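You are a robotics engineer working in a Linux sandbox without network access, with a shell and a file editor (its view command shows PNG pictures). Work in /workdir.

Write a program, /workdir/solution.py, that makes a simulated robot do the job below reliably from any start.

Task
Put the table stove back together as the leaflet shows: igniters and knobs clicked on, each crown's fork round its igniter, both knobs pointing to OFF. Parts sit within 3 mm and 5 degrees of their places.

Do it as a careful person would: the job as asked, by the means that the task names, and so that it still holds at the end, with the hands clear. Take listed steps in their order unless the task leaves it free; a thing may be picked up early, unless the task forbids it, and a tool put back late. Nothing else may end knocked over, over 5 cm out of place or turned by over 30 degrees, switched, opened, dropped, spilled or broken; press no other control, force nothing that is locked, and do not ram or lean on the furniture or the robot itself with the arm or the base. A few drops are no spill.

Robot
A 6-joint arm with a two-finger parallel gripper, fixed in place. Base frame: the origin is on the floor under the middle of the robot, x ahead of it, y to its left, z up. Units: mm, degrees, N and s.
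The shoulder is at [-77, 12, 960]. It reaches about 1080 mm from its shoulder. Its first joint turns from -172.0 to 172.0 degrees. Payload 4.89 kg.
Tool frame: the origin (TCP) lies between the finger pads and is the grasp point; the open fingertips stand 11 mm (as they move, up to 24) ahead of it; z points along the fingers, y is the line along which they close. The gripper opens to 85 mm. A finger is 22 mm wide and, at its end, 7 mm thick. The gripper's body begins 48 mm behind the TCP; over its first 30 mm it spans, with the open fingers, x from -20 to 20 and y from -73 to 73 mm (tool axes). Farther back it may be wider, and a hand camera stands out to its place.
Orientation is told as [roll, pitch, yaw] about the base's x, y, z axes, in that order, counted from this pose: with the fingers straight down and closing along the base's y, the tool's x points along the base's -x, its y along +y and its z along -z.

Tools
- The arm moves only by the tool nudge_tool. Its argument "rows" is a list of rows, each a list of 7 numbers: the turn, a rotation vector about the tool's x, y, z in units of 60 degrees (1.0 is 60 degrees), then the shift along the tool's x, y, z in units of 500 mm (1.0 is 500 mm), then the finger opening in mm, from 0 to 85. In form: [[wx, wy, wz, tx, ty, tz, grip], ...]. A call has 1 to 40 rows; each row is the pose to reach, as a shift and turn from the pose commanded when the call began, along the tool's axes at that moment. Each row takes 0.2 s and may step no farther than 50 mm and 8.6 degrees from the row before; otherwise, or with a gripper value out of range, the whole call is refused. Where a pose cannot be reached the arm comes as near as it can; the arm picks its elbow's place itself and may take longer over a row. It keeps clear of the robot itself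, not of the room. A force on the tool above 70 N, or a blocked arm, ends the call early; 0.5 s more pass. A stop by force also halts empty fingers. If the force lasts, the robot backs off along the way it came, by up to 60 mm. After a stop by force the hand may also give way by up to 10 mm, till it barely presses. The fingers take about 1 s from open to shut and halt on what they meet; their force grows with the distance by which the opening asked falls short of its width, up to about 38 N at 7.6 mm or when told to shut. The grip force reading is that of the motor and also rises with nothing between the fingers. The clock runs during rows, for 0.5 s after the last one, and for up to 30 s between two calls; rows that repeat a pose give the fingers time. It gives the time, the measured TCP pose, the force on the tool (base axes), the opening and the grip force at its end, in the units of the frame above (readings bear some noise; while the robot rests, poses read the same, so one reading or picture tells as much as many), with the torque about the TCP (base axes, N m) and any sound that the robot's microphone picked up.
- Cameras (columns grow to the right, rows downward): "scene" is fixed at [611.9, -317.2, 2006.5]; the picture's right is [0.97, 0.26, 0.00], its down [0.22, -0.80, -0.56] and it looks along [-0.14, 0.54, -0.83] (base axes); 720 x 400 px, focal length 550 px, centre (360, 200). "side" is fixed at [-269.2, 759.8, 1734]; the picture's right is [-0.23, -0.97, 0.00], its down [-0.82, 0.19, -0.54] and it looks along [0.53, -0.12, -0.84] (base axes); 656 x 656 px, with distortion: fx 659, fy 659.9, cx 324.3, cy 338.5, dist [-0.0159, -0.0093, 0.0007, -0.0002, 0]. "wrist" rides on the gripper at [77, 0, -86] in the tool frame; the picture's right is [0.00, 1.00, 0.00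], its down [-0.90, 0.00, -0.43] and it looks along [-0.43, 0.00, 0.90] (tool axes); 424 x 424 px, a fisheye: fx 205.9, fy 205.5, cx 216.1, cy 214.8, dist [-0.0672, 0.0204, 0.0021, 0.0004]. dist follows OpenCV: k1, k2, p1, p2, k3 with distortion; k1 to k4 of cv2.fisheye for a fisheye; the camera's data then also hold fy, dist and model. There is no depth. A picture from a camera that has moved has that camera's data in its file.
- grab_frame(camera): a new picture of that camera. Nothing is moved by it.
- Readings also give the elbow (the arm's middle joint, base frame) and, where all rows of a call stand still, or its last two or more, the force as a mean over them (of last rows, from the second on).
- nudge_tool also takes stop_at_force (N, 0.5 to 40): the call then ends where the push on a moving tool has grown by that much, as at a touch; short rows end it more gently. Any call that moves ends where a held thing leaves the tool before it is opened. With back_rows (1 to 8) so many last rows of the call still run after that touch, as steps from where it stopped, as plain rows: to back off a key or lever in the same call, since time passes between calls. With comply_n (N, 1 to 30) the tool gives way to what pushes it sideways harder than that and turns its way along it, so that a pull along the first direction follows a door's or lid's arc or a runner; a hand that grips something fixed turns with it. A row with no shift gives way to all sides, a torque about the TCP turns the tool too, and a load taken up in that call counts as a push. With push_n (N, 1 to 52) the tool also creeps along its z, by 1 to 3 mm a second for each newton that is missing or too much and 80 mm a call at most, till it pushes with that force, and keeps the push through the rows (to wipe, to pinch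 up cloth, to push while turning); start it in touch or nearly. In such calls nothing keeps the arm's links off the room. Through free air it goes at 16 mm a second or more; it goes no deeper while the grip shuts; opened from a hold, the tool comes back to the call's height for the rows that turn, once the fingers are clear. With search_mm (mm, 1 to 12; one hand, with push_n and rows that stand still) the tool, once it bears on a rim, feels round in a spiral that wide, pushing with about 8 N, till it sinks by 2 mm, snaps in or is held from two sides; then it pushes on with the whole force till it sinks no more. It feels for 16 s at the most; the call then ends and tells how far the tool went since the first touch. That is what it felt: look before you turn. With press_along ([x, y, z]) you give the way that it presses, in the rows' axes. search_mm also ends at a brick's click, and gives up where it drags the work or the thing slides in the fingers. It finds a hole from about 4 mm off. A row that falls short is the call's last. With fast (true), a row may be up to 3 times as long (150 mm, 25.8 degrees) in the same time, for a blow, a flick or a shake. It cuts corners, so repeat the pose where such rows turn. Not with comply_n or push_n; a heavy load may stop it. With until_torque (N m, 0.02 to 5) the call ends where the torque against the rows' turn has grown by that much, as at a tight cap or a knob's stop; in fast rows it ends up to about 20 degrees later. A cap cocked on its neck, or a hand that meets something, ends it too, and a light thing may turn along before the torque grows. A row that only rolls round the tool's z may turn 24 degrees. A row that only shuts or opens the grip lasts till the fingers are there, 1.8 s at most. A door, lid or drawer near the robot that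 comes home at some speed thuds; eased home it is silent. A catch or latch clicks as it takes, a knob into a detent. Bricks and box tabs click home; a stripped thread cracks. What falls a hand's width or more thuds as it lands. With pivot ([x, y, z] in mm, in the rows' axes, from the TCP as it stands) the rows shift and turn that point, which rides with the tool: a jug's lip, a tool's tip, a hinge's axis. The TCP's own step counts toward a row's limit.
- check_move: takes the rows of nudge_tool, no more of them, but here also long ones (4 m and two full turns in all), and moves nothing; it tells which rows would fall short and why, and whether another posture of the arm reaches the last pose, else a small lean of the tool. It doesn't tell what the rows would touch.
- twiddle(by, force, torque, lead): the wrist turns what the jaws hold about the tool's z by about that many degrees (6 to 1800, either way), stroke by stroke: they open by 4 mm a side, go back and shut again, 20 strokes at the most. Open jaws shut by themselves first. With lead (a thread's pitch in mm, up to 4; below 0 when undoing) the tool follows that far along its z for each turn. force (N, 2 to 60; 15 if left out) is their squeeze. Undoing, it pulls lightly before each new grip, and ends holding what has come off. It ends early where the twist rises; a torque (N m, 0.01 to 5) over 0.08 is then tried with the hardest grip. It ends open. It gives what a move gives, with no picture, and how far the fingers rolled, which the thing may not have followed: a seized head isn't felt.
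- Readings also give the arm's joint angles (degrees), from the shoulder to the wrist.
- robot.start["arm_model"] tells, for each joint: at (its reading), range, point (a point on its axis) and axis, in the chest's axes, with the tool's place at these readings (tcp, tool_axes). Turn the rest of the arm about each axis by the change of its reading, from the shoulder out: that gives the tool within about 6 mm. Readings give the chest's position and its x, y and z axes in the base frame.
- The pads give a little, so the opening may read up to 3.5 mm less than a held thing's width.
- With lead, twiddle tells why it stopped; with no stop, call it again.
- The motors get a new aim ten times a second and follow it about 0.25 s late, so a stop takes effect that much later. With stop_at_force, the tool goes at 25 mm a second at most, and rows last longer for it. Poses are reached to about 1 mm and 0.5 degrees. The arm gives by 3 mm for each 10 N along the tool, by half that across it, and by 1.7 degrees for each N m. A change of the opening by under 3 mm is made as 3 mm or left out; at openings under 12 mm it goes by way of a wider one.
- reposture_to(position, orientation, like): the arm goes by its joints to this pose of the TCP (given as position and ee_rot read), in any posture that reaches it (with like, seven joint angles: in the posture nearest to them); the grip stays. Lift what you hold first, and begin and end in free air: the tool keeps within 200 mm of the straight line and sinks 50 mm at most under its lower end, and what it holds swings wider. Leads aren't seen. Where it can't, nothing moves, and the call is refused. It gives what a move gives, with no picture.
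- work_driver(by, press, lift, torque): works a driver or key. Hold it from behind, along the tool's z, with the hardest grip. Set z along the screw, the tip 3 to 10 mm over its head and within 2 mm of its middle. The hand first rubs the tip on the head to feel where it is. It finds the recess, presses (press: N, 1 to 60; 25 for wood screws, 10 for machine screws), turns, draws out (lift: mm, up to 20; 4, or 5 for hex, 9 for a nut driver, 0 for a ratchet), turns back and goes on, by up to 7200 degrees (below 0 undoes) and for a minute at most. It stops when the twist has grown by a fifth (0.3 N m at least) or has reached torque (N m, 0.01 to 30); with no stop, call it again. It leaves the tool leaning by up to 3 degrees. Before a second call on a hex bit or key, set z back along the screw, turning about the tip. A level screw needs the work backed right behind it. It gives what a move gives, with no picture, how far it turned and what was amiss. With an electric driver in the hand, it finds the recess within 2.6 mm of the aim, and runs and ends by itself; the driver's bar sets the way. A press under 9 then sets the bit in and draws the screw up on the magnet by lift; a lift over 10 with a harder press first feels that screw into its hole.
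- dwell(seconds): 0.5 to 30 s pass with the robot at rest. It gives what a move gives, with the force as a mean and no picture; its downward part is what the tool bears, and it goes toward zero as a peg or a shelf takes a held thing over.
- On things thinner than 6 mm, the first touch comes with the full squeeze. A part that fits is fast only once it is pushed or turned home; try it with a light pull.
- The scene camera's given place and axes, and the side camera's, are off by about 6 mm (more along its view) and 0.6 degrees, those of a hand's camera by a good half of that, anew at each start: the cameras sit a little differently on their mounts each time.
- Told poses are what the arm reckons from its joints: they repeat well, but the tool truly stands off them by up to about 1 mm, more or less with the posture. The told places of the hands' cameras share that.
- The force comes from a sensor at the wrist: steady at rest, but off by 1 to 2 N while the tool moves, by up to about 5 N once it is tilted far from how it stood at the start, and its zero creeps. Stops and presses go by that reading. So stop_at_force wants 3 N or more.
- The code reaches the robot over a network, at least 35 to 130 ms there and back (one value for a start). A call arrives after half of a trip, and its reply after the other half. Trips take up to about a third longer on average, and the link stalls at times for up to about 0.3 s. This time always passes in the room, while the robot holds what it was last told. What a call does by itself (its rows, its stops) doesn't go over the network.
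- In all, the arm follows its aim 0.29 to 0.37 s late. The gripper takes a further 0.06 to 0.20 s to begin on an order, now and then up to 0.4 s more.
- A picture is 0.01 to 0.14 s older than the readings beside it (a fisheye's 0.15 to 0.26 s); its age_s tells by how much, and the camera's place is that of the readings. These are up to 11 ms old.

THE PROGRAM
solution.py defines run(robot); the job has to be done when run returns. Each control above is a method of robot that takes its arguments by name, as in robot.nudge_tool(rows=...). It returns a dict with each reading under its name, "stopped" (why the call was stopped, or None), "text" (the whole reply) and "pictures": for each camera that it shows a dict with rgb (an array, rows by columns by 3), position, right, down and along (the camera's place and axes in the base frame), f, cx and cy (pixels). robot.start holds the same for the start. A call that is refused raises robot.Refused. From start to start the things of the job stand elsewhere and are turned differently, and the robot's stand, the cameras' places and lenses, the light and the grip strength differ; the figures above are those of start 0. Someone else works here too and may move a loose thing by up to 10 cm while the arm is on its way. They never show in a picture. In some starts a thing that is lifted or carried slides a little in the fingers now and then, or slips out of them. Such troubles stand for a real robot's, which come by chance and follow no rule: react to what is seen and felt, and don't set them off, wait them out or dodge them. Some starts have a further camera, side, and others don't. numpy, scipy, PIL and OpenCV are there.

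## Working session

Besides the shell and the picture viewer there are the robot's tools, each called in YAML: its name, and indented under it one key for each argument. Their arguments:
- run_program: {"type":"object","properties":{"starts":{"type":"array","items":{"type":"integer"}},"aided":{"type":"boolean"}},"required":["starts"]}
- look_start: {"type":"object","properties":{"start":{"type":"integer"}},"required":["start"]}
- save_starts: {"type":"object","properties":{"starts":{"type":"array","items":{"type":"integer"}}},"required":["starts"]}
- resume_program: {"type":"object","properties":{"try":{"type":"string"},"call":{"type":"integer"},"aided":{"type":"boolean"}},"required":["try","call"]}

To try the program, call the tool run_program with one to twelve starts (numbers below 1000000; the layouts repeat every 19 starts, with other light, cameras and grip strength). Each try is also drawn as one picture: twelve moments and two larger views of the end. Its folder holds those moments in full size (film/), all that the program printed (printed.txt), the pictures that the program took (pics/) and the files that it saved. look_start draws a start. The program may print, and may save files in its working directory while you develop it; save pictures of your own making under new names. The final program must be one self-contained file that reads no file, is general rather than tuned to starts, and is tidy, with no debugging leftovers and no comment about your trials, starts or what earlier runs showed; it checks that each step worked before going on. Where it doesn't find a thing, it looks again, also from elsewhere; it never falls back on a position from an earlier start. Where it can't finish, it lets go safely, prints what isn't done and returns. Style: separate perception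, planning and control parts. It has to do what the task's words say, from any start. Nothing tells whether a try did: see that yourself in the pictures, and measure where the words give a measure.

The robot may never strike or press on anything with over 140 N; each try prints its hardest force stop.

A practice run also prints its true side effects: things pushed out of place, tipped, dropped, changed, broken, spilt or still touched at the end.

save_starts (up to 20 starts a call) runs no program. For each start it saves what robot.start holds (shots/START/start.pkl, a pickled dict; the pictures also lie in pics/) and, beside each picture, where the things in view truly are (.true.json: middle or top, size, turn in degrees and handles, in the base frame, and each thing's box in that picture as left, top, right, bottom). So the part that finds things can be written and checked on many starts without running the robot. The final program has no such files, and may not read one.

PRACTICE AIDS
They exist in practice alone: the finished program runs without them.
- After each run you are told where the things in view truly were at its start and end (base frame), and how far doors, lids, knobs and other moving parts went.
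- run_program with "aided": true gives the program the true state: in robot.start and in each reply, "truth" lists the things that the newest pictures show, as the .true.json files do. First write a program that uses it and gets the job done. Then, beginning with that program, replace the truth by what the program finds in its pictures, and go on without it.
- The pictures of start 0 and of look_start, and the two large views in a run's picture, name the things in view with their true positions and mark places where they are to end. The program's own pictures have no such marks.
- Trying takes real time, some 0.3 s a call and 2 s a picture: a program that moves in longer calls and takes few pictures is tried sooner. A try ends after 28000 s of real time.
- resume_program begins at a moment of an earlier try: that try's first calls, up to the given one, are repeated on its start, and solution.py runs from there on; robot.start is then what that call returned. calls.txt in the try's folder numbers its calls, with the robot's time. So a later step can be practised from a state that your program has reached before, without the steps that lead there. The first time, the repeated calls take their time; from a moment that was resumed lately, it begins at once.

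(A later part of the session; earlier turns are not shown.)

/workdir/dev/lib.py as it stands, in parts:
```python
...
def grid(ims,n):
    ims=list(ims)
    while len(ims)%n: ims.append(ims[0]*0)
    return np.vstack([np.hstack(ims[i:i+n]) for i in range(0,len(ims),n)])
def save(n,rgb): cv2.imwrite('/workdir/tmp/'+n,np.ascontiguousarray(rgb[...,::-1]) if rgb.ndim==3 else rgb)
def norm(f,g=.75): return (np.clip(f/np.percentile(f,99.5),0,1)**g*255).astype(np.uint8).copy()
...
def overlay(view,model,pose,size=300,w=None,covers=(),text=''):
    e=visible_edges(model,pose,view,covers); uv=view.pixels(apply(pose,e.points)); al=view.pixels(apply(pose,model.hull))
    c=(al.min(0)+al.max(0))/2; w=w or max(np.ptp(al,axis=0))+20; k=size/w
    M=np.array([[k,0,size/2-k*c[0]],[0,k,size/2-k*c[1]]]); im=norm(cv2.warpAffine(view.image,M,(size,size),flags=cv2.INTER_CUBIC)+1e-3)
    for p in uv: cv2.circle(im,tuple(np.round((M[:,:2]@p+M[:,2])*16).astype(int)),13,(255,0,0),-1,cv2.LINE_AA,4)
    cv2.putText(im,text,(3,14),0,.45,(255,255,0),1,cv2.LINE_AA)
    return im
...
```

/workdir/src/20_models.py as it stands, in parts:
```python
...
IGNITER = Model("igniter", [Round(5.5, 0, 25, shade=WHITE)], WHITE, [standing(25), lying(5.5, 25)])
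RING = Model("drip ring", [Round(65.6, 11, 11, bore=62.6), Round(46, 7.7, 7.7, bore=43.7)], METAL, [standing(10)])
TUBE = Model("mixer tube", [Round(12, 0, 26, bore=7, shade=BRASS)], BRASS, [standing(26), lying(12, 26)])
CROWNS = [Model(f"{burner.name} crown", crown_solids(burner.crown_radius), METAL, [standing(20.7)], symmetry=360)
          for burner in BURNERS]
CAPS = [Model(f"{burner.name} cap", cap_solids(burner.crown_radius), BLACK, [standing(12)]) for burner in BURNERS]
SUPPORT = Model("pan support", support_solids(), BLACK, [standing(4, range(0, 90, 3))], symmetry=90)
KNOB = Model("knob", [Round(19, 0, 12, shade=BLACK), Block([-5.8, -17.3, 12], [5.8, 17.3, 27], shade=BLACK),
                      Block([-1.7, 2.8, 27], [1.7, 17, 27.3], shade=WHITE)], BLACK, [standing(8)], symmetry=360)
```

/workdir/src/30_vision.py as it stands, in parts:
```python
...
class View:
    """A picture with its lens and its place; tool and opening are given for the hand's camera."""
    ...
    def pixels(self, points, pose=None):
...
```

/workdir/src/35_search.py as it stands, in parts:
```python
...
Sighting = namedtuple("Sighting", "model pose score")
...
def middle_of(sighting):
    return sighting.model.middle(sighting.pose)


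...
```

View /workdir/runs/014_start38/film.png

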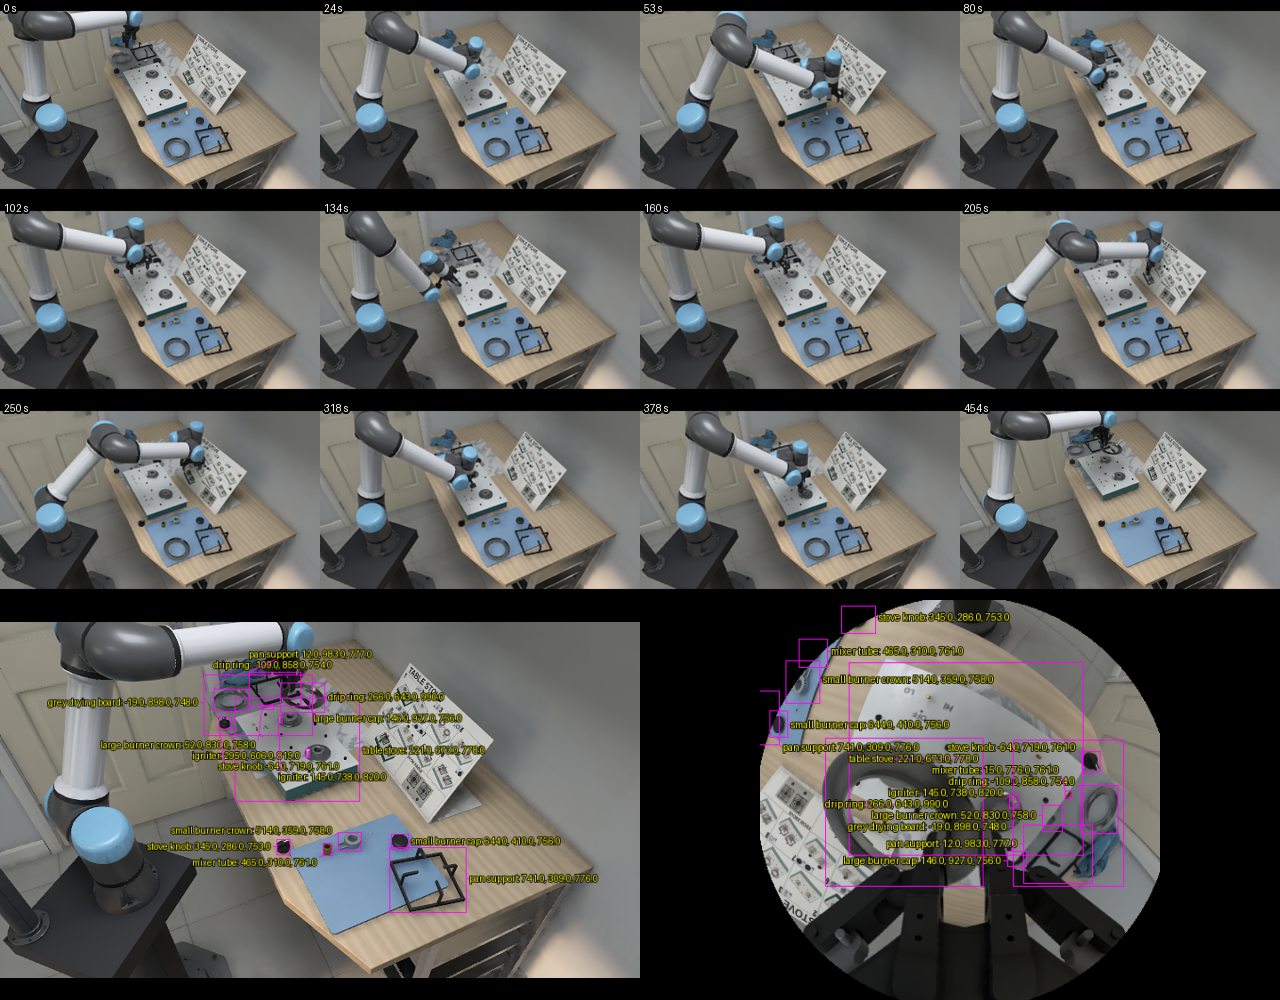

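```bash
cd /workdir/dev; cat >> lib.py <<'E'
ALL=[IGNITER,RING,TUBE,SUPPORT,KNOB]+CROWNS+CAPS; BY={m.name:m for m in ALL}
def load(run):
    R=pickle.load(open(glob.glob(f'/workdir/runs/{run}*/rec.pkl')[0],'rb')); m=R['events'][-1]['mount']
    R['V']=lambda i:View(R['views'][i]['picture'],R['views'][i]['tool'],R['views'][i]['width'],m)
    return R
def sg(t): return t and Sighting(BY[t[0]],t[1],t[2])
def crop(view,point,w,size=250,text=''):
    c=view.pixels(np.array([point]))[0]; k=size/w
    im=norm(cv2.warpAffine(view.image,np.array([[k,0,size/2-k*c[0]],[0,k,size/2-k*c[1]]]),(size,size),flags=cv2.INTER_CUBIC)+1e-3)
    cv2.putText(im,text,(3,14),0,.45,(255,0,0),1,cv2.LINE_AA); return im
E
cat > t15.py <<'E'
exec(open('lib.py').read())
R=load('014'); ims=[]
for e in R['events']:
    if e['kind']=='examine' and e['hint'][0]=='igniter' and e['views'][0] in (15,23,32,34,46,51):
        g=sg(e['result'] or e['hint']); ims+=[overlay(R['V'](i),IGNITER,g.pose,220,70,text=str(i)) if e['views'][0] in(32,34) else crop(R['V'](i),middle_of(g),70,220,str(i)) for i in e['views'][:2]]
    if e['kind']=='ends':
        g=sg(e['result']); ims+=[crop(R['V'](i),middle_of(g),70,220,'end %d'%i) for i in (e['last']-1,e['last'])]
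save('a.png',grid(ims,8))
E
python3 t15.py
```

```text
(no output)
```

View /workdir/tmp/a.png

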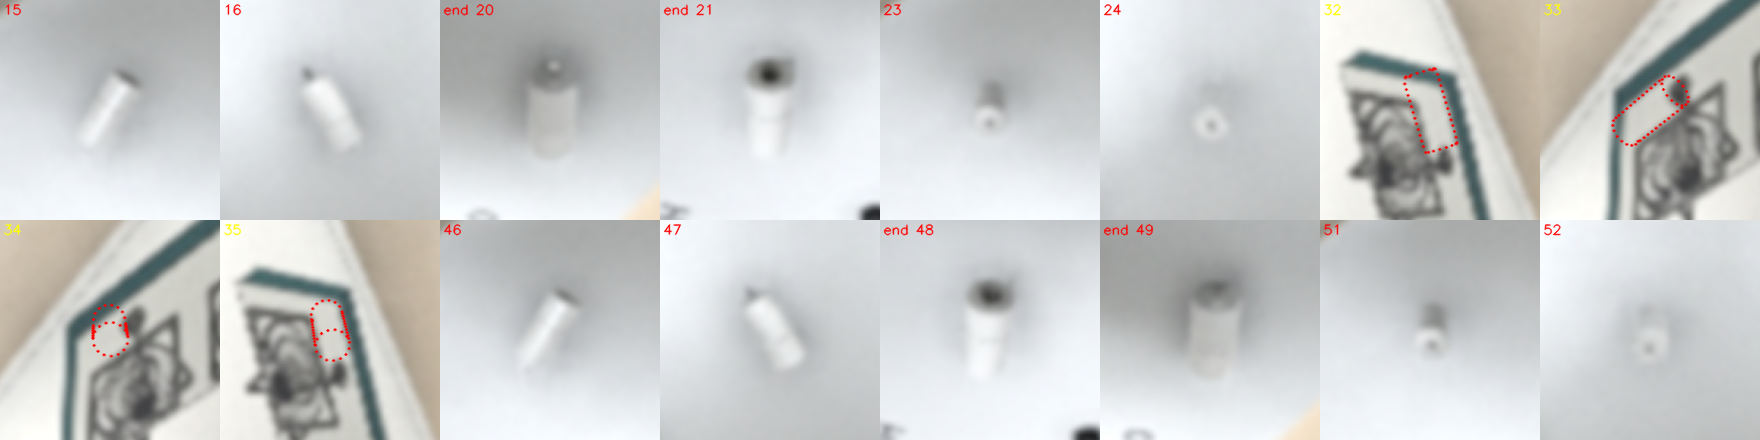

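```bash
cd /workdir; ls; wc -l src/*.py dev/*.py; cat build.sh; cat src/00_head.py src/10_geometry.py src/20_models.py
```

```text
build.sh
dev
pics
runs
shots
solution.py
src
start0
tmp
    11 src/00_head.py
   205 src/10_geometry.py
   109 src/20_models.py
   182 src/30_vision.py
   276 src/35_search.py
   309 src/40_planning.py
   101 src/50_arm.py
   279 src/60_job.py
    83 dev/base.py
    26 dev/base2.py
    12 dev/c1.py
     4 dev/c2.py
    12 dev/c3.py
    98 dev/core0.py
    22 dev/e1.py
    27 dev/e2.py
    25 dev/e3.py
    17 dev/e4.py
    31 dev/e5.py
    51 dev/e6.py
    37 dev/e7.py
    40 dev/e8.py
    11 dev/leaf.py
    34 dev/lib.py
    22 dev/m1.py
    34 dev/m2.py
    16 dev/m3.py
    16 dev/m4.py
    22 dev/m5.py
    75 dev/probe.py
    13 dev/t1.py
     7 dev/t10.py
    11 dev/t11.py
     6 dev/t12.py
     5 dev/t13.py
    16 dev/t14.py
     8 dev/t15.py
    26 dev/t2.py
    10 dev/t3.py
    34 dev/t4.py
    17 dev/t5.py
    12 dev/t6.py
    17 dev/t7.py
    22 dev/t8.py
    17 dev/t9.py
     9 dev/v8.py
    14 dev/viz.py
  2431 total
#!/bin/bash
cd /workdir; cat src/*.py > solution.py; [ "$1" = dev ] && cat dev/probe.py >> solution.py; python3 -c "import ast;ast.parse(open('solution.py').read())"; wc -l solution.py
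"""Reassembles a two-burner table stove as its leaflet shows."""

import re
from collections import namedtuple
from functools import lru_cache
from itertools import combinations, product

import cv2
import numpy as np
from scipy.spatial.transform import Rotation

# ======================================================================================
# Geometry
# ======================================================================================

UP = np.array([0.0, 0.0, 1.0])


def unit(v):
    v = np.asarray(v, float)
    return v / (np.linalg.norm(v, axis=-1, keepdims=True) + 1e-12)


def wrap(angle, period=360.0):
    return (angle + period / 2) % period - period / 2


def heading(v):
    return float(np.degrees(np.arctan2(v[1], v[0])))


def angle_between(a, b):
    return float(np.degrees(np.arccos(np.clip(unit(a) @ unit(b), -1, 1))))


def shift(x=0.0, y=0.0, z=0.0):
    pose = np.eye(4)
    pose[:3, 3] = x, y, z
    return pose


def turn(x=0.0, y=0.0, z=0.0):
    """The pose turned by a rotation vector in degrees."""
    pose = np.eye(4)
    pose[:3, :3] = cv2.Rodrigues(np.radians([x, y, z]).astype(float))[0]
    return pose


def twist(step):
    """A pose from three shifts and a rotation vector."""
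    return shift(*step[:3]) @ turn(*step[3:])


def untwist(pose):
    return np.r_[pose[:3, 3], Rotation.from_matrix(pose[:3, :3]).as_rotvec(degrees=True)]


def inverse(pose):
    result = np.eye(4)
    result[:3, :3] = pose[:3, :3].T
    result[:3, 3] = -pose[:3, :3].T @ pose[:3, 3]
    return result


def apply(pose, points):
    return np.asarray(points, float) @ pose[:3, :3].T + pose[:3, 3]


def frame(origin, z, x):
    """The pose at origin with the given z axis, and its x axis as near to x as can be."""
    z = unit(z)
    y = unit(np.cross(z, x))
    pose = shift(*origin)
    pose[:3, :3] = np.column_stack([np.cross(y, z), y, z])
    return pose


def blend(a, b, share):
    return a @ twist(untwist(inverse(a) @ b) * share)


def gap(a, b):
    """Distance and angle between two poses."""
    step = untwist(inverse(a) @ b)
    return float(np.linalg.norm(step[:3])), float(np.linalg.norm(step[3:]))


def tilt_of(pose):
    return angle_between(pose[:3, 2], UP)


def is_lying(pose):
    return 45 < tilt_of(pose) < 135


def slab_span(origins, directions, low, high):
    """Where rays enter and leave the space between low and high, axis by axis."""
    directions = np.where(np.abs(directions) < 1e-9, 1e-9, directions)
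    a, b = (low - origins) / directions, (high - origins) / directions
    return np.minimum(a, b), np.maximum(a, b)


def circle_span(origins, directions, radius):
    """Where rays enter and leave an endless cylinder round the z axis."""
    a = np.sum(directions[:, :2] ** 2, 1) + 1e-12
    b = np.sum(origins[:, :2] * directions[:, :2], 1)
    square = b * b - a * (np.sum(origins[:, :2] ** 2, 1) - radius ** 2)
    root = np.sqrt(np.maximum(square, 0))
    return (np.where(square > 0, (-b - root) / a, np.inf),
            np.where(square > 0, (-b + root) / a, np.inf))


def circle(radius, z, spacing):
    """Points on a level circle and its direction at each."""
    angles = np.linspace(0, 2 * np.pi, max(12, int(2 * np.pi * radius / spacing)), endpoint=False)
    c, s = np.cos(angles), np.sin(angles)
    return np.column_stack([radius * c, radius * s, z + 0 * c]), np.column_stack([-s, c, 0 * c])


def segment(a, b, spacing):
    """Points on a line, clear of its ends, and its direction at each."""
    a, b = np.asarray(a, float), np.asarray(b, float)
    count = max(1, int(np.linalg.norm(b - a) / spacing))
    shares = (np.arange(count) + 1.0) / (count + 1)
    return a + shares[:, None] * (b - a), np.tile(unit(b - a), (count, 1))


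class Round:
    """An upright cylinder, with or without a bore."""

    def __init__(self, radius, low, high, bore=0.0, at=(0.0, 0.0), shade=None, spacing=None):
        self.radius, self.low, self.high, self.bore = radius, low, high, bore
        self.pose, self.shade, self.spacing = shift(*at), shade, spacing

    def edges(self, eye, spacing):
        lines = [circle(self.radius, self.high, spacing)]
        if self.bore:
            lines.append(circle(self.bore, self.high, spacing))
        if self.high > self.low:
            lines.append(circle(self.radius, self.low, spacing))
            if self.bore:
                lines.append(circle(self.bore, self.low, spacing))
            distance = np.hypot(*eye[:2])
            if distance > 1.5 * self.radius:
                for side in (-1, 1):
                    angle = np.arctan2(eye[1], eye[0]) + side * np.arccos(self.radius / distance)
                    x, y = self.radius * np.cos(angle), self.radius * np.sin(angle)
                    lines.append(segment([x, y, self.low], [x, y, self.high], spacing))
        return lines

    def core(self):
        radius = (self.radius + self.bore) / 2
        heights = [self.high] if self.bore else np.linspace(self.low, self.high, 5)[1:4]
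        return np.vstack([circle(radius, z, radius)[0] for z in heights])

    def blocks(self, origins, directions):
        start, end = slab_span(origins[:, 2], directions[:, 2], self.low, self.high)
        enter, leave = circle_span(origins, directions, self.radius)
        start, end = np.maximum(np.maximum(start, enter), 0), np.minimum(end, leave)
        if not self.bore:
            return end >= start
        enter, leave = circle_span(origins, directions, self.bore)
        return (np.minimum(end, enter) >= start) | (end >= np.maximum(start, leave))

    def distance(self, points):
        radial = np.hypot(points[:, 0], points[:, 1])
        sideways = radial - self.radius
        if self.bore:
            sideways = np.maximum(sideways, self.bore - radial)
        excess = np.column_stack([sideways, np.maximum(self.low - points[:, 2], points[:, 2] - self.high)])
        return np.linalg.norm(np.maximum(excess, 0), axis=1) + np.minimum(excess.max(1), 0)


class Block:
    """A box between two corners."""

    def __init__(self, low, high, pose=np.eye(4), shade=None, spacing=None):
        self.low, self.high = np.minimum(low, high).astype(float), np.maximum(low, high).astype(float)
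        self.pose, self.shade, self.spacing = pose, shade, spacing

    def edges(self, eye, spacing):
        return self.lines(spacing)

    @lru_cache(maxsize=None)
    def lines(self, spacing):
        corners = list(product(*zip(self.low, self.high)))
        return [segment(a, b, spacing) for a, b in combinations(sorted(set(corners)), 2)
                if sum(p != q for p, q in zip(a, b)) == 1]

    def core(self):
        shares = np.linspace(0.15, 0.85, 5)[:, None]
        longest = np.arange(3) == np.argmax(self.high - self.low)
        return self.low + (self.high - self.low) * np.where(longest, shares, 0.5)

    def blocks(self, origins, directions):
        start, end = slab_span(origins, directions, self.low, self.high)
        return end.min(1) >= np.maximum(start.max(1), 0)

    def distance(self, points):
        excess = np.maximum(self.low - points, points - self.high)
        return np.linalg.norm(np.maximum(excess, 0), axis=1) + np.minimum(excess.max(1), 0)


def blocked(solids, origins, directions):
    """Which rays meet one of the solids."""
    result = np.zeros(len(origins), bool)
    for solid in solids:
        back = inverse(solid.pose)
        result |= solid.blocks(apply(back, origins), directions @ back[:3, :3].T)
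    return result


def distance_to(solids, points):
    return np.min([solid.distance(apply(inverse(solid.pose), points)) for solid in solids], 0)



# ======================================================================================
# Models (mm). A part's origin is the middle of its underside, its z points up when fitted.
# The stove's origin is the middle of its top, its x points to the small burner, its y to the back.
# ======================================================================================

BLACK, WHITE, BRASS, METAL = "black", "white", "brass", "metal"

STOVE_HALF = np.array([202.0, 127.0])
STOVE_HEIGHT = 60.0
USUAL_STOVE_TOP = 800.0
MAT_HEIGHT = 8.0
BURNER_Y, PIN_Y, SPINDLE_Y = 35.0, -1.0, -88.0
Burner = namedtuple("Burner", "name x cup_radius crown_radius")
BURNERS = (Burner("large", -100.0, 26.0, 29.0), Burner("small", 100.0, 20.0, 23.0))


def stove_solids():
    solids = [Block([*-STOVE_HALF, -STOVE_HEIGHT], [*STOVE_HALF, 0], spacing=12)]
    for burner in BURNERS:
        x = burner.x
        solids += [Round(42.3, 0, 3, at=(x, BURNER_Y), spacing=8),
                   Round(burner.cup_radius, 5, 16.5, bore=12.4, at=(x, BURNER_Y), spacing=5),
                   Round(2, 5, 12.3, at=(x, PIN_Y), shade=BRASS),
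                   Round(2.9, 0, 11, at=(x, SPINDLE_Y), shade=BRASS),
                   Round(2, 0, 0, at=(x, SPINDLE_Y + 25))]
        solids += [Round(4.7, 0, 6, at=(x + dx, BURNER_Y + dy), shade=BLACK)
                   for dx, dy in product((-63.2, 63.2), repeat=2)]
    return solids


def tip_length(opening):
    """How far the fingertips stand ahead of the TCP."""
    return np.sqrt(57.0 ** 2 - ((opening - 11) / 2) ** 2) - 32.5


@lru_cache(maxsize=None)
def hand_solids(opening):
    """The gripper and its camera in the tool frame."""
    tip, half = tip_length(opening), opening / 2
    solids = [Block([-62, -45, -220], [45, 45, -66]),
              Block([45, -22, -130], [100, 22, -76]),
              Block([-20, -45 - half * 0.66, -80], [20, 45 + half * 0.66, -48])]
    for side in (-1, 1):
        solids += [Block([-11, side * half, tip - 38], [11, side * (half + 7), tip]),
                   Block([-8, side * half, tip - 38], [8, side * (half + 13), tip - 8]),
                   Block([-14, side * (half + 2), tip - 70], [14, side * (half + 30), tip - 30])]
    return solids


@lru_cache(maxsize=None)
def hand_points(opening):
    return np.vstack([line[0] for solid in hand_solids(opening) for line in solid.lines(5)]
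                     + [list(product(*zip(solid.low, solid.high))) for solid in hand_solids(opening)])


def crown_solids(radius):
    fork = [Block([side * 6.5, 3 - radius, 3], [side * 10.4, -41, 7], shade=METAL) for side in (-1, 1)]
    return [Round(radius, 0, 20.7, bore=13, shade=METAL)] + fork


def cap_solids(radius):
    return [Round(radius, 8, 14.4, shade=BLACK), Round(11, 0, 8, shade=BLACK)]


def support_solids():
    bars = [([-75, -75, 0], [75, -69, 8]), ([-3, -75, 8], [3, -69, 52]), ([-3, -71, 49], [3, -36, 57.5])]
    return [Block(low, high, turn(z=angle), shade=BLACK, spacing=5)
            for angle in (0, 90, 180, 270) for low, high in bars]


# A way to lie on a level surface: the pose above it, the height of the edges by which the thing
# is first spotted from above, and the turns at which those edges are tried.
Rest = namedtuple("Rest", "pose face turns")


def standing(face, turns=(0,)):
    return Rest(np.eye(4), face, turns)


def lying(radius, length):
    return Rest(shift(-length / 2, 0, radius) @ turn(y=90), radius, range(0, 180, 15))


class Model:
    """A rigid thing; symmetry is the turn about z after which it is the same, 0 if it is round."""

    def __init__(self, name, solids, shade, rests, symmetry=0):
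        self.name, self.solids, self.shade, self.rests, self.symmetry = name, solids, shade, rests, symmetry
        clouds = [apply(solid.pose, np.vstack([line[0] for line in solid.edges(UP, 6)])) for solid in solids]
        self.hull = np.vstack(clouds)
        self.starts = np.cumsum([0] + [len(cloud) for cloud in clouds[:-1]])
        self.height = self.hull[:, 2].max()
        self.radius = np.hypot(self.hull[:, 0], self.hull[:, 1]).max()

    def middle(self, pose):
        return apply(pose, [0, 0, self.height / 2])


STOVE = Model("stove", stove_solids(), None, [standing(3, range(0, 360, 3))], symmetry=360)
IGNITER = Model("igniter", [Round(5.5, 0, 25, shade=WHITE)], WHITE, [standing(25), lying(5.5, 25)])
RING = Model("drip ring", [Round(65.6, 11, 11, bore=62.6), Round(46, 7.7, 7.7, bore=43.7)], METAL, [standing(10)])
TUBE = Model("mixer tube", [Round(12, 0, 26, bore=7, shade=BRASS)], BRASS, [standing(26), lying(12, 26)])
CROWNS = [Model(f"{burner.name} crown", crown_solids(burner.crown_radius), METAL, [standing(20.7)], symmetry=360)
          for burner in BURNERS]
CAPS = [Model(f"{burner.name} cap", cap_solids(burner.crown_radius), BLACK, [standing(12)]) for burner in BURNERS]
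SUPPORT = Model("pan support", support_solids(), BLACK, [standing(4, range(0, 90, 3))], symmetry=90)
KNOB = Model("knob", [Round(19, 0, 12, shade=BLACK), Block([-5.8, -17.3, 12], [5.8, 17.3, 27], shade=BLACK),
                      Block([-1.7, 2.8, 27], [1.7, 17, 27.3], shade=WHITE)], BLACK, [standing(8)], symmetry=360)
```

```bash
cd /workdir; cat src/30_vision.py src/35_search.py
```

```text
# ======================================================================================
# Perception: pictures, and fitting models to their edges
# ======================================================================================

NOMINAL_MOUNT = frame([77, 0, -86], [-0.431, 0, 0.902], [0, 1, 0])

Edges = namedtuple("Edges", "points tangents sides shades")
Fit = namedtuple("Fit", "pose support closure")


def sample(image, pixels):
    pixels = (pixels if pixels.ndim > 2 else pixels[None]).astype(np.float32)
    return cv2.remap(image, pixels[..., 0], pixels[..., 1], cv2.INTER_LINEAR)


def yellowness(colours):
    return (colours[..., 0] + colours[..., 1] - 2 * colours[..., 2]) / (colours.sum(-1) + 20)


class View:
    """A picture with its lens and its place; tool and opening are given for the hand's camera."""

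    def __init__(self, picture, tool=None, opening=None, mount=NOMINAL_MOUNT):
        self.focal = np.array([picture["f"], picture.get("fy", picture["f"])])
        self.centre = np.array([picture["cx"], picture["cy"]])
        self.fisheye = picture.get("model") == "fisheye"
        self.dist = np.asarray(picture.get("dist", np.zeros(5)), float)
        self.tool = tool
        self.pose = frame(picture["position"], picture["along"], picture["right"]) if tool is None else tool @ mount
        self.image = cv2.GaussianBlur(np.asarray(picture["rgb"], np.float32), (0, 0), 0.7)
        self.slopes = [cv2.Sobel(self.image, cv2.CV_32F, 1 - axis, axis, scale=1 / 8) for axis in (0, 1)]
        self.clear = self.clear_area(opening)
        steepness = np.sqrt((self.slopes[0] ** 2 + self.slopes[1] ** 2).mean(2))
        self.grain = max(float(np.median(steepness[self.clear > 0])), 0.4)

    @property
    def eye(self):
        return self.pose[:3, 3]

    def pixels(self, points, pose=None):
        local = apply(inverse(self.pose if pose is None else pose), points)
        radial = np.hypot(local[..., 0], local[..., 1]) + 1e-9
        angle, k = np.arctan2(radial, local[..., 2]), self.dist
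        if self.fisheye:
            radius = angle * np.polyval([*k[3::-1], 1], angle ** 2)
        else:
            radius = np.tan(np.minimum(angle, 1.1))
            radius = radius * np.polyval([k[4], k[1], k[0], 1], np.minimum(radius, 1) ** 2)
        return local[..., :2] * (radius / radial)[..., None] * self.focal + self.centre

    def clear_area(self, opening):
        """One where the picture shows the room, nought at its border and on the gripper."""
        rows, columns = np.indices(self.image.shape[:2])
        clear = np.zeros(rows.shape, np.float32)
        clear[4:-4, 4:-4] = 1
        if self.fisheye:
            clear[np.hypot(columns - self.centre[0], rows - self.centre[1]) > self.focal[0]] = 0
        if self.tool is not None:
            for solid in hand_solids(round(opening))[2:]:
                points = np.vstack([line[0] for line in solid.lines(3)])
                outline = cv2.convexHull(np.round(self.pixels(apply(self.tool, points))).astype(np.int32))
                cv2.fillConvexPoly(clear, outline, 0)
        return cv2.erode(clear, np.ones((5, 5)))

    def shows(self, points):
        return sample(self.clear, self.pixels(points))[0] > 0.99


def edges_from(eye, solids, spacing):
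    """The edge points of the solids that can be seen from the eye.

    sides tells on which side of an outline the thing lies (1 or -1); it is 0 on inner edges.
    """
    points, tangents, shades = [], [], []
    for solid in solids:
        for line in solid.edges(apply(inverse(solid.pose), eye), solid.spacing or spacing):
            points.append(apply(solid.pose, line[0]))
            tangents.append(line[1] @ solid.pose[:3, :3].T)
            shades += [solid.shade] * len(line[0])
    points, tangents, shades = np.vstack(points), np.vstack(tangents), np.array(shades)
    sight = unit(eye - points)
    across = np.cross(tangents, sight)
    step = 0.4 * unit(across)
    hidden = [blocked(solids, points + side * step + 1.5 * sight, sight) for side in (1, -1)]
    solid = [blocked(solids, points + side * step - 200 * sight, sight) for side in (1, -1)]
    sides = solid[0].astype(int) - solid[1]
    seen = ~(hidden[0] & hidden[1]) & (np.linalg.norm(across, axis=1) > 0.25)
    return Edges(points[seen], tangents[seen], sides[seen], shades[seen])


def visible_edges(model, pose, view, covers=()):
    """The model's edges worth seeking in a view; covers are (model, pose) of things in the way."""
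    eye = apply(inverse(pose), view.eye)
    edges = edges_from(eye, model.solids, max(1.5, np.linalg.norm(eye) / 100))
    world = apply(pose, edges.points)
    keep = view.shows(world)
    if model.shade == BLACK:
        keep &= (edges.sides != 0) | (edges.shades == WHITE)
    sight = unit(view.eye - world)
    for cover, cover_pose in covers:
        back = inverse(cover_pose)
        for side in (-2, 2):
            beside = world + side * unit(np.cross(edges.tangents @ pose[:3, :3].T, sight)) + 3 * sight
            keep &= ~blocked(cover.solids, apply(back, beside), sight @ back[:3, :3].T)
    return Edges(*(field[keep] for field in edges))


def seek_edges(edges, pose, view, reach):
    """For each edge point the best step in the picture within reach (px): place, normal, weight."""
    pixels = view.pixels(apply(pose, edges.points))
    along = unit(view.pixels(apply(pose, edges.points + 0.1 * edges.tangents)) - pixels)
    normals = along[:, ::-1] * [-1, 1]
    offsets = np.arange(-reach - 0.5, reach + 0.51, 0.5)
    places = pixels[:, None] + offsets[None, :, None] * normals[:, None]
    gx, gy = (sample(slope, places) for slope in view.slopes)
    across = gx * normals[:, None, :1] + gy * normals[:, None, 1:]
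    energy, total = (across ** 2).mean(2), (gx ** 2 + gy ** 2).mean(2)
    strength = np.sqrt(energy) / view.grain
    quality = strength * (energy / (total + 1e-9)) ** 2
    dark_side = np.where(edges.shades == BLACK, edges.sides, 0)[:, None]
    quality = quality * (dark_side * across.sum(2) <= 0)
    inner = strength[:, 1:-1]
    merit = ((inner >= strength[:, :-2]) & (inner > strength[:, 2:])) * quality[:, 1:-1]
    merit = merit / (merit + 6) * np.exp(-0.5 * (offsets[1:-1] / reach) ** 2)
    rows, best = np.arange(len(pixels)), merit.argmax(1) + 1
    before, peak, after = (strength[rows, best + step] for step in (-1, 0, 1))
    offset = offsets[best] + 0.25 * np.clip((before - after) / (before - 2 * peak + after - 1e-9), -1, 1)
    weight = (merit.max(1) > 0) * quality[rows, best] ** 2 / (quality[rows, best] ** 2 + 9)
    return pixels + offset[:, None] * normals, normals, weight


def fit(model, guess, views, spread, reaches=(5, 3, 2, 1.5), covers=(), mount_spread=None):
    """Moves the model from the guess till its edges lie on those of the views.

    spread: how far the guess may be off along and about the model's axes (mm, degrees).
    With mount_spread the place of the camera on the hand is fitted too, and the views are moved.
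    The support tells for each view what share of the edges is found (nan if none is in view),
    the closure the same for the side of the thing on which the fewest are found.
    """
    spreads = np.r_[spread, mount_spread if mount_spread is not None else []]
    places = [view.pose for view in views]
    state = np.zeros(len(spreads))

    def poses(values):
        return guess @ twist(values[:6]), twist(values[6:]) if len(values) > 6 else np.eye(4)

    def misses(values):
        pose, moved = poses(values)
        return np.concatenate([((views[i].pixels(apply(pose, seen[i].points), places[i] @ moved) - at) * normal).sum(1)
                               for i, (at, normal, _) in found.items()])

    for index, reach in enumerate(reaches):
        pose, moved = poses(state)
        if index % 2 == 0:
            seen = [visible_edges(model, pose, view, covers) for view in views]
        found = {i: seek_edges(edges, pose, views[i], reach) for i, edges in enumerate(seen) if len(edges.points) > 7}
        if not found:
            return Fit(pose, np.full(len(views), np.nan), 0.0)
        miss = misses(state)
        slopes = np.column_stack([misses(state + 0.01 * axis) - miss for axis in np.eye(len(state))]) / 0.01
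        trust = np.concatenate([weight for _, _, weight in found.values()])
        step = np.zeros(len(state))
        for softness in np.array([1.2, 0.8, 0.6, 0.5, 0.5]) * reach:
            weights = trust / (1 + ((miss + slopes @ step) / softness) ** 2) ** 2
            normal = slopes.T @ (slopes * weights[:, None]) + np.diag(spreads ** -2.0)
            step = -np.linalg.solve(normal, slopes.T @ (weights * miss) + state / spreads ** 2)
        state = state + step
        for view, place in zip(views, places):
            view.pose = place @ poses(state)[1]
    agreement = trust / (1 + (misses(state) / 0.9) ** 4)
    support = np.full(len(views), np.nan)
    counts = np.cumsum([len(seen[i].points) for i in found])
    support[list(found)] = [share.mean() for share in np.split(agreement, counts[:-1])]
    pose, sides = poses(state)[0], []
    for i in found:
        across = np.cross(seen[i].tangents, unit(apply(inverse(pose), views[i].eye) - seen[i].points))
        outward = across * np.sign(np.sum(across * (seen[i].points - [0, 0, model.height / 2]), 1))[:, None]
        outward = outward @ pose[:3, :3].T
        ahead = heading(pose[:3, 2] if is_lying(pose) else pose[:3, 0])
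        sides += list(np.round((np.degrees(np.arctan2(outward[:, 1], outward[:, 0])) - ahead) / 90).astype(int) % 4)
    return Fit(pose, support, min(agreement[np.equal(sides, side)].mean() for side in set(sides)))

# ======================================================================================
# Perception: finding things
# ======================================================================================

Sighting = namedtuple("Sighting", "model pose score")


@lru_cache(maxsize=None)
def outline_from_above(model, index):
    """Points and inward normals of the edges by which a resting thing is spotted."""
    rest = model.rests[index]
    edges = edges_from(apply(inverse(rest.pose), 3000 * UP), model.solids, 1.5)
    points, tangents = apply(rest.pose, edges.points), edges.tangents @ rest.pose[:3, :3].T
    keep = (np.abs(points[:, 2] - rest.face) < 7) & (np.abs(tangents[:, 2]) < 0.9)
    if model.shade in (BLACK, WHITE, BRASS):
        keep &= edges.sides != 0
    normals = unit(np.cross(tangents, UP)) * np.where(edges.sides < 0, -1, 1)[:, None]
    return points[keep], normals[keep]


class Overhead:
    """A view laid out flat at one height, to spot outlines in."""

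    def __init__(self, view, centre, radius, level, cell):
        self.eye, self.level, self.cell = view.eye, level, cell
        self.corner = np.asarray(centre[:2]) - radius
        x, y = np.meshgrid(*(corner + np.arange(0, 2 * radius, cell) for corner in self.corner))
        pixels = view.pixels(np.dstack([x, y, level + 0 * x]))
        image, clear = sample(view.image, pixels), sample(view.clear, pixels) > 0.99
        clear = cv2.erode(clear.astype(np.float32), np.ones((3, 3)))
        colours, yellow = self.slope(np.log(image + 15)), self.slope(yellowness(image))
        grey = colours.mean(2)
        fields = {BLACK: -grey / np.hypot(abs(grey), 0.06), WHITE: grey / np.hypot(abs(grey), 0.015),
                  BRASS: yellow / np.hypot(abs(yellow), 0.04),
                  None: (colours ** 2).mean(2) / ((abs(colours) ** 2).mean(2) + 0.02 ** 2)}
        self.fields = {shade: cv2.GaussianBlur(self.planes(field * clear), (0, 0), 0.6) for shade, field in fields.items()}

    @staticmethod
    def slope(image):
        return cv2.Sobel(image, cv2.CV_32F, 1, 0, scale=1 / 8) + 1j * cv2.Sobel(image, cv2.CV_32F, 0, 1, scale=1 / 8)

    @staticmethod
    def planes(field):
        return np.dstack([field.real, field.imag]).astype(np.float32)

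    def matches(self, model, index, count):
        """The poses at which a rest of the model suits the edges best."""
        rest, signed = model.rests[index], model.shade in (BLACK, WHITE, BRASS)
        field = self.fields[model.shade if signed else None]
        points, normals = outline_from_above(model, index)
        scale = 1 / (1 - rest.face / (self.eye[2] - self.level))
        half = int(np.hypot(*points[:, :2].T).max() * scale / self.cell) + 2
        field = cv2.copyMakeBorder(field, half, half, half, half, cv2.BORDER_CONSTANT)
        scores = []
        for angle in rest.turns:
            spin = np.exp(1j * np.radians(angle))
            places = (points[:, 0] + 1j * points[:, 1]) * spin * scale / self.cell + half * (1 + 1j)
            template = np.zeros((2 * half + 1,) * 2, complex)
            np.add.at(template, (np.round(places.imag).astype(int), np.round(places.real).astype(int)),
                      ((normals[:, 0] + 1j * normals[:, 1]) * spin) ** (1 if signed else 2) / len(points))
            scores.append(cv2.matchTemplate(field, self.planes(template), cv2.TM_CCORR))
        best, turns = np.max(scores, 0), np.argmax(scores, 0)
        found = []
        for _ in range(count):
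            _, score, _, (column, row) = cv2.minMaxLoc(best)
            if score < 0.2:
                break
            cv2.circle(best, (column, row), max(4, half // 2), 0, -1)
            place = self.eye[:2] + (self.corner + self.cell * np.array([column, row]) - self.eye[:2]) / scale
            found.append((score, shift(*place, self.level) @ turn(z=rest.turns[turns[row, column]]) @ rest.pose))
        return found


def ramp(value, nought, one):
    return float(np.clip((value - nought) / (one - nought), 0, 1))


def shade_merit(model, pose, view):
    """From 0 to 1: how well the colours on a thing and round it suit its model."""
    if model.shade == METAL:
        return 1.0

    def colours(points):
        points = apply(pose, points)
        return sample(view.image, view.pixels(points))[0][view.shows(points)]

    def colours_on(shade):
        return colours(np.vstack([apply(solid.pose, solid.core()) for solid in model.solids if solid.shade == shade]))

    eye = apply(inverse(pose), view.eye)
    edges = edges_from(eye, model.solids, 4)
    outward = -edges.sides[:, None] * unit(np.cross(edges.tangents, eye - edges.points))
    own = colours_on(model.shade)
    around = colours((edges.points + outward * np.linalg.norm(eye) / 70)[edges.sides != 0])
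    if not len(own) or not len(around):
        return 0.0
    brightness, yellow = np.median(own.sum(1)) + 1, np.median(yellowness(own))
    contrast = brightness / (np.median(around.sum(1)) + 1)
    if model.shade == BRASS:
        return ramp(yellow, 0.05, 0.17)
    if model.shade == WHITE:
        return ramp(contrast, 0.5, 1.1) * ramp(yellow, 0.25, 0.12)
    mark = colours_on(WHITE) if model is KNOB else []
    return ramp(contrast, 0.9, 0.6) * (ramp(np.median(mark.sum(1)) / brightness, -1, 2.2) if len(mark) else 1)


def sight(model, guess, views, spread, reaches, covers=()):
    """Fits the model and scores the fit from 0 to 1."""
    result = fit(model, guess, views, spread, reaches, covers)
    if np.isnan(result.support).all():
        return Sighting(model, guess, 0.0)
    shown = np.array([view.shows(apply(result.pose, model.hull)).mean() for view in views])
    support = np.nansum(result.support * shown) / max(shown.sum(), 0.7)
    shade = max(shade_merit(model, result.pose, view) for view in views)
    return Sighting(model, result.pose, (0.6 * support + 0.4 * result.closure) * shade * ramp(shown.max(), 0.3, 0.7))


def ranked(sightings):
    return sorted(sightings, key=lambda sighting: -sighting.score)


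def middle_of(sighting):
    return sighting.model.middle(sighting.pose)


def apart(a, b):
    """The level distance between the middles of two sightings."""
    return float(np.linalg.norm((middle_of(a) - middle_of(b))[:2]))


def distinct(sightings, distance):
    """The sightings from the best down, without those that repeat a better one."""
    kept = []
    for sighting in ranked(sightings):
        if not any(apart(sighting, other) < distance and is_lying(sighting.pose) == is_lying(other.pose)
                   for other in kept):
            kept.append(sighting)
    return kept


def proposals(model, overheads, count):
    return distinct((Sighting(model, pose, score) for overhead in overheads for index in range(len(model.rests))
                     for score, pose in overhead.matches(model, index, count)), 4 * overheads[0].cell)


class Inspection:
    """Finds the pose of a resting part in close views; floors are the heights it may rest on."""

    def __init__(self, model, views, floors, covers=()):
        self.model, self.views, self.floors, self.covers = model, views, np.asarray(floors), covers

    def flat(self, pose, floor, reaches):
        middle, lies = self.model.middle(pose), is_lying(pose)
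        guess = shift(*middle[:2], floor) @ turn(z=heading(pose[:3, 2 if lies else 0]))
        guess = guess @ self.model.rests[-1 if lies else 0].pose
        spread = [0.4, 3, 3, 8, 0.1, 0.1] if lies else [3, 3, 0.4, 0.1, 0.1, 8]
        return sight(self.model, guess, self.views, spread, reaches, self.covers)

    def free(self, pose, reaches):
        """Any pose; it scores less than a flat one, and less still if it could hardly rest so."""
        model, pose, score = sight(self.model, pose, self.views, [4, 4, 4, 8, 8, 8], reaches, self.covers)
        if np.abs(apply(pose, model.hull)[:, 2].min() - self.floors).min() > 4:
            score *= 0.85
        if model.height > 2 * model.radius and 15 < tilt_of(pose) < 50:
            score *= 0.7
        return Sighting(model, pose, score - 0.06)

    def on_best_floor(self, pose, reaches):
        lowest = apply(pose, self.model.hull)[:, 2].min() - self.model.hull[:, 2].min()
        gaps = np.abs(self.floors - lowest)
        return ranked(self.flat(pose, floor, reaches) for floor in self.floors[gaps < gaps.min() + 9])[0]

    def turns(self, pose, step):
        return [pose @ turn(z=angle) for angle in range(0, 360 if self.model.symmetry == 360 else 1, step)]

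    def tilts(self, pose):
        middle = shift(z=self.model.height / 2)
        return [pose] + [pose @ middle @ turn(z=angle) @ turn(x=18) @ turn(z=-angle) @ inverse(middle)
                         for angle in range(0, 360, 60) if self.model.radius < 50]

    def polished(self, pose):
        """The best sighting close by; a round thing's x axis is made to point a set way."""
        best = ranked([self.on_best_floor(pose, (3, 2, 1.5, 1.5)), self.free(pose, (4, 3, 2, 1.5))])[0]
        if self.model.symmetry:
            return best
        return best._replace(pose=frame(best.pose[:3, 3], best.pose[:3, 2], -UP if is_lying(best.pose) else [1, 0, 0]))

    def best(self, guesses):
        """The best sighting that can be reached from any of the guessed poses."""
        rough = distinct((self.on_best_floor(pose, (8, 6, 4, 3, 2)) for pose in guesses), 4)[:4]
        flat = distinct((self.on_best_floor(pose, (3, 2)) for sighting in rough
                         for pose in self.turns(sighting.pose, 15)), 4)
        tilted = ranked(self.free(guess, (6, 4, 3)) for sighting in flat
                        for pose in self.turns(sighting.pose, 24 if sighting is flat[0] else 120)
                        for guess in self.tilts(pose))
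        return ranked(self.polished(sighting.pose) for sighting in flat[:2] + tilted[:4])[0]


def outside_stove(sighting, stove):
    return (np.abs(apply(inverse(stove), middle_of(sighting))[:2]) > STOVE_HALF).any()


def overlaps(sighting, others):
    """Whether a sighting lies where one of the others is."""
    return any(apart(sighting, other) < 0.8 * max(sighting.model.radius, other.model.radius) + 5
               and (sighting.model.radius > 20 or other.model.radius < 50
                    or distance_to(other.model.solids, apply(inverse(other.pose), [middle_of(sighting)]))[0] < 14)
               for other in others)


def spot_parts(wanted, views, stove, level, known):
    """Likely places of the wanted models in views from high above, with spare guesses.

    Things that are easily told come first, and the others aren't sought where these or the known lie.
    """
    overheads = [Overhead(view, view.eye, 1.05 * (view.eye[2] - level), level, 2.0) for view in views]
    on_stove = level > stove[2, 3] - 10
    taken, found = list(known), []
    for model in sorted(set(wanted), key=lambda model: -model.radius):
        sightings = []
        for guess in proposals(model, overheads, 10 if model is IGNITER else 3):
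            if outside_stove(guess, stove) == on_stove or overlaps(guess, taken) or len(sightings) > 40:
                continue
            near = sorted((view for view in views if view.shows([middle_of(guess)])[0]),
                          key=lambda view: np.linalg.norm(view.eye - middle_of(guess)))[:3]
            sighting = sight(model, guess.pose, near, [4, 4, 4, 7, 7, 7], (4, 3, 2, 1.5), [(STOVE, stove)])
            sightings.append(sighting._replace(score=(2 * sighting.score + guess.score) / 3))
        own = []
        for sighting in ranked(sightings):
            if sighting.score > 0.2 and not overlaps(sighting, own):
                own.append(sighting)
        taken += [sighting for sighting in own[:wanted.count(model)] if sighting.score > 0.4]
        found += own[:wanted.count(model) + 3]
    return found


def stove_guesses(views):
    """Poses of the stove that pictures from afar suggest, the likeliest first."""
    overheads = [Overhead(view, [400, 200], 800, USUAL_STOVE_TOP, 4.0) for view in views]
    return [guess.pose for guess in distinct(proposals(STOVE, overheads, 2), 100)]


def spot_stove(view, covers=()):
    """The stove's pose in a view from above it, or None."""
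    for level in USUAL_STOVE_TOP + np.array([0, -25, 25]):
        guesses = proposals(STOVE, [Overhead(view, view.eye, 400, level, 3.0)], 2)
        fits = [fit(STOVE, guess.pose @ turn(z=angle), [view], [20, 20, 10, 1, 1, 5], (8, 5, 3, 2), covers)
                for guess in guesses for angle in (0, 180)]
        good = [result for result in fits if result.support[0] > 0.45]
        if good:
            return max(good, key=lambda result: result.support[0]).pose
    return None


def calibrate(stove, views):
    """The stove's exact pose and the camera's place on the hand, or None if the views disagree."""
    result = fit(STOVE, stove, views, [10, 10, 10, 0.3, 0.3, 3], (10, 8, 6, 4, 3, 2, 1.5, 1.5),
                 mount_spread=[4, 4, 6, 0.6, 0.6, 0.6])
    if not (result.support > 0.4).all():
        return None
    level = shift(*result.pose[:3, 3]) @ turn(z=heading(result.pose[:3, 0]))
    return level, inverse(views[0].tool) @ views[0].pose


def socket_darkness(pose, view):
    """How much darker than its body the middle of the igniter's end is that faces the camera."""
    end = IGNITER.height * (apply(inverse(pose), view.eye)[2] > 0)
    middle = np.array([[x, y, end] for x, y in product(np.arange(-3, 3.1, 0.5), repeat=2) if np.hypot(x, y) <= 3])
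    brightness = [sample(view.image, view.pixels(apply(pose, points)))[0].sum(1)
                  for points in (middle, IGNITER.solids[0].core())]
    return 1 - np.percentile(brightness[0], 20) / np.median(brightness[1])


def end_for_end(model, pose):
    return pose @ shift(z=model.height) @ turn(x=180)
```

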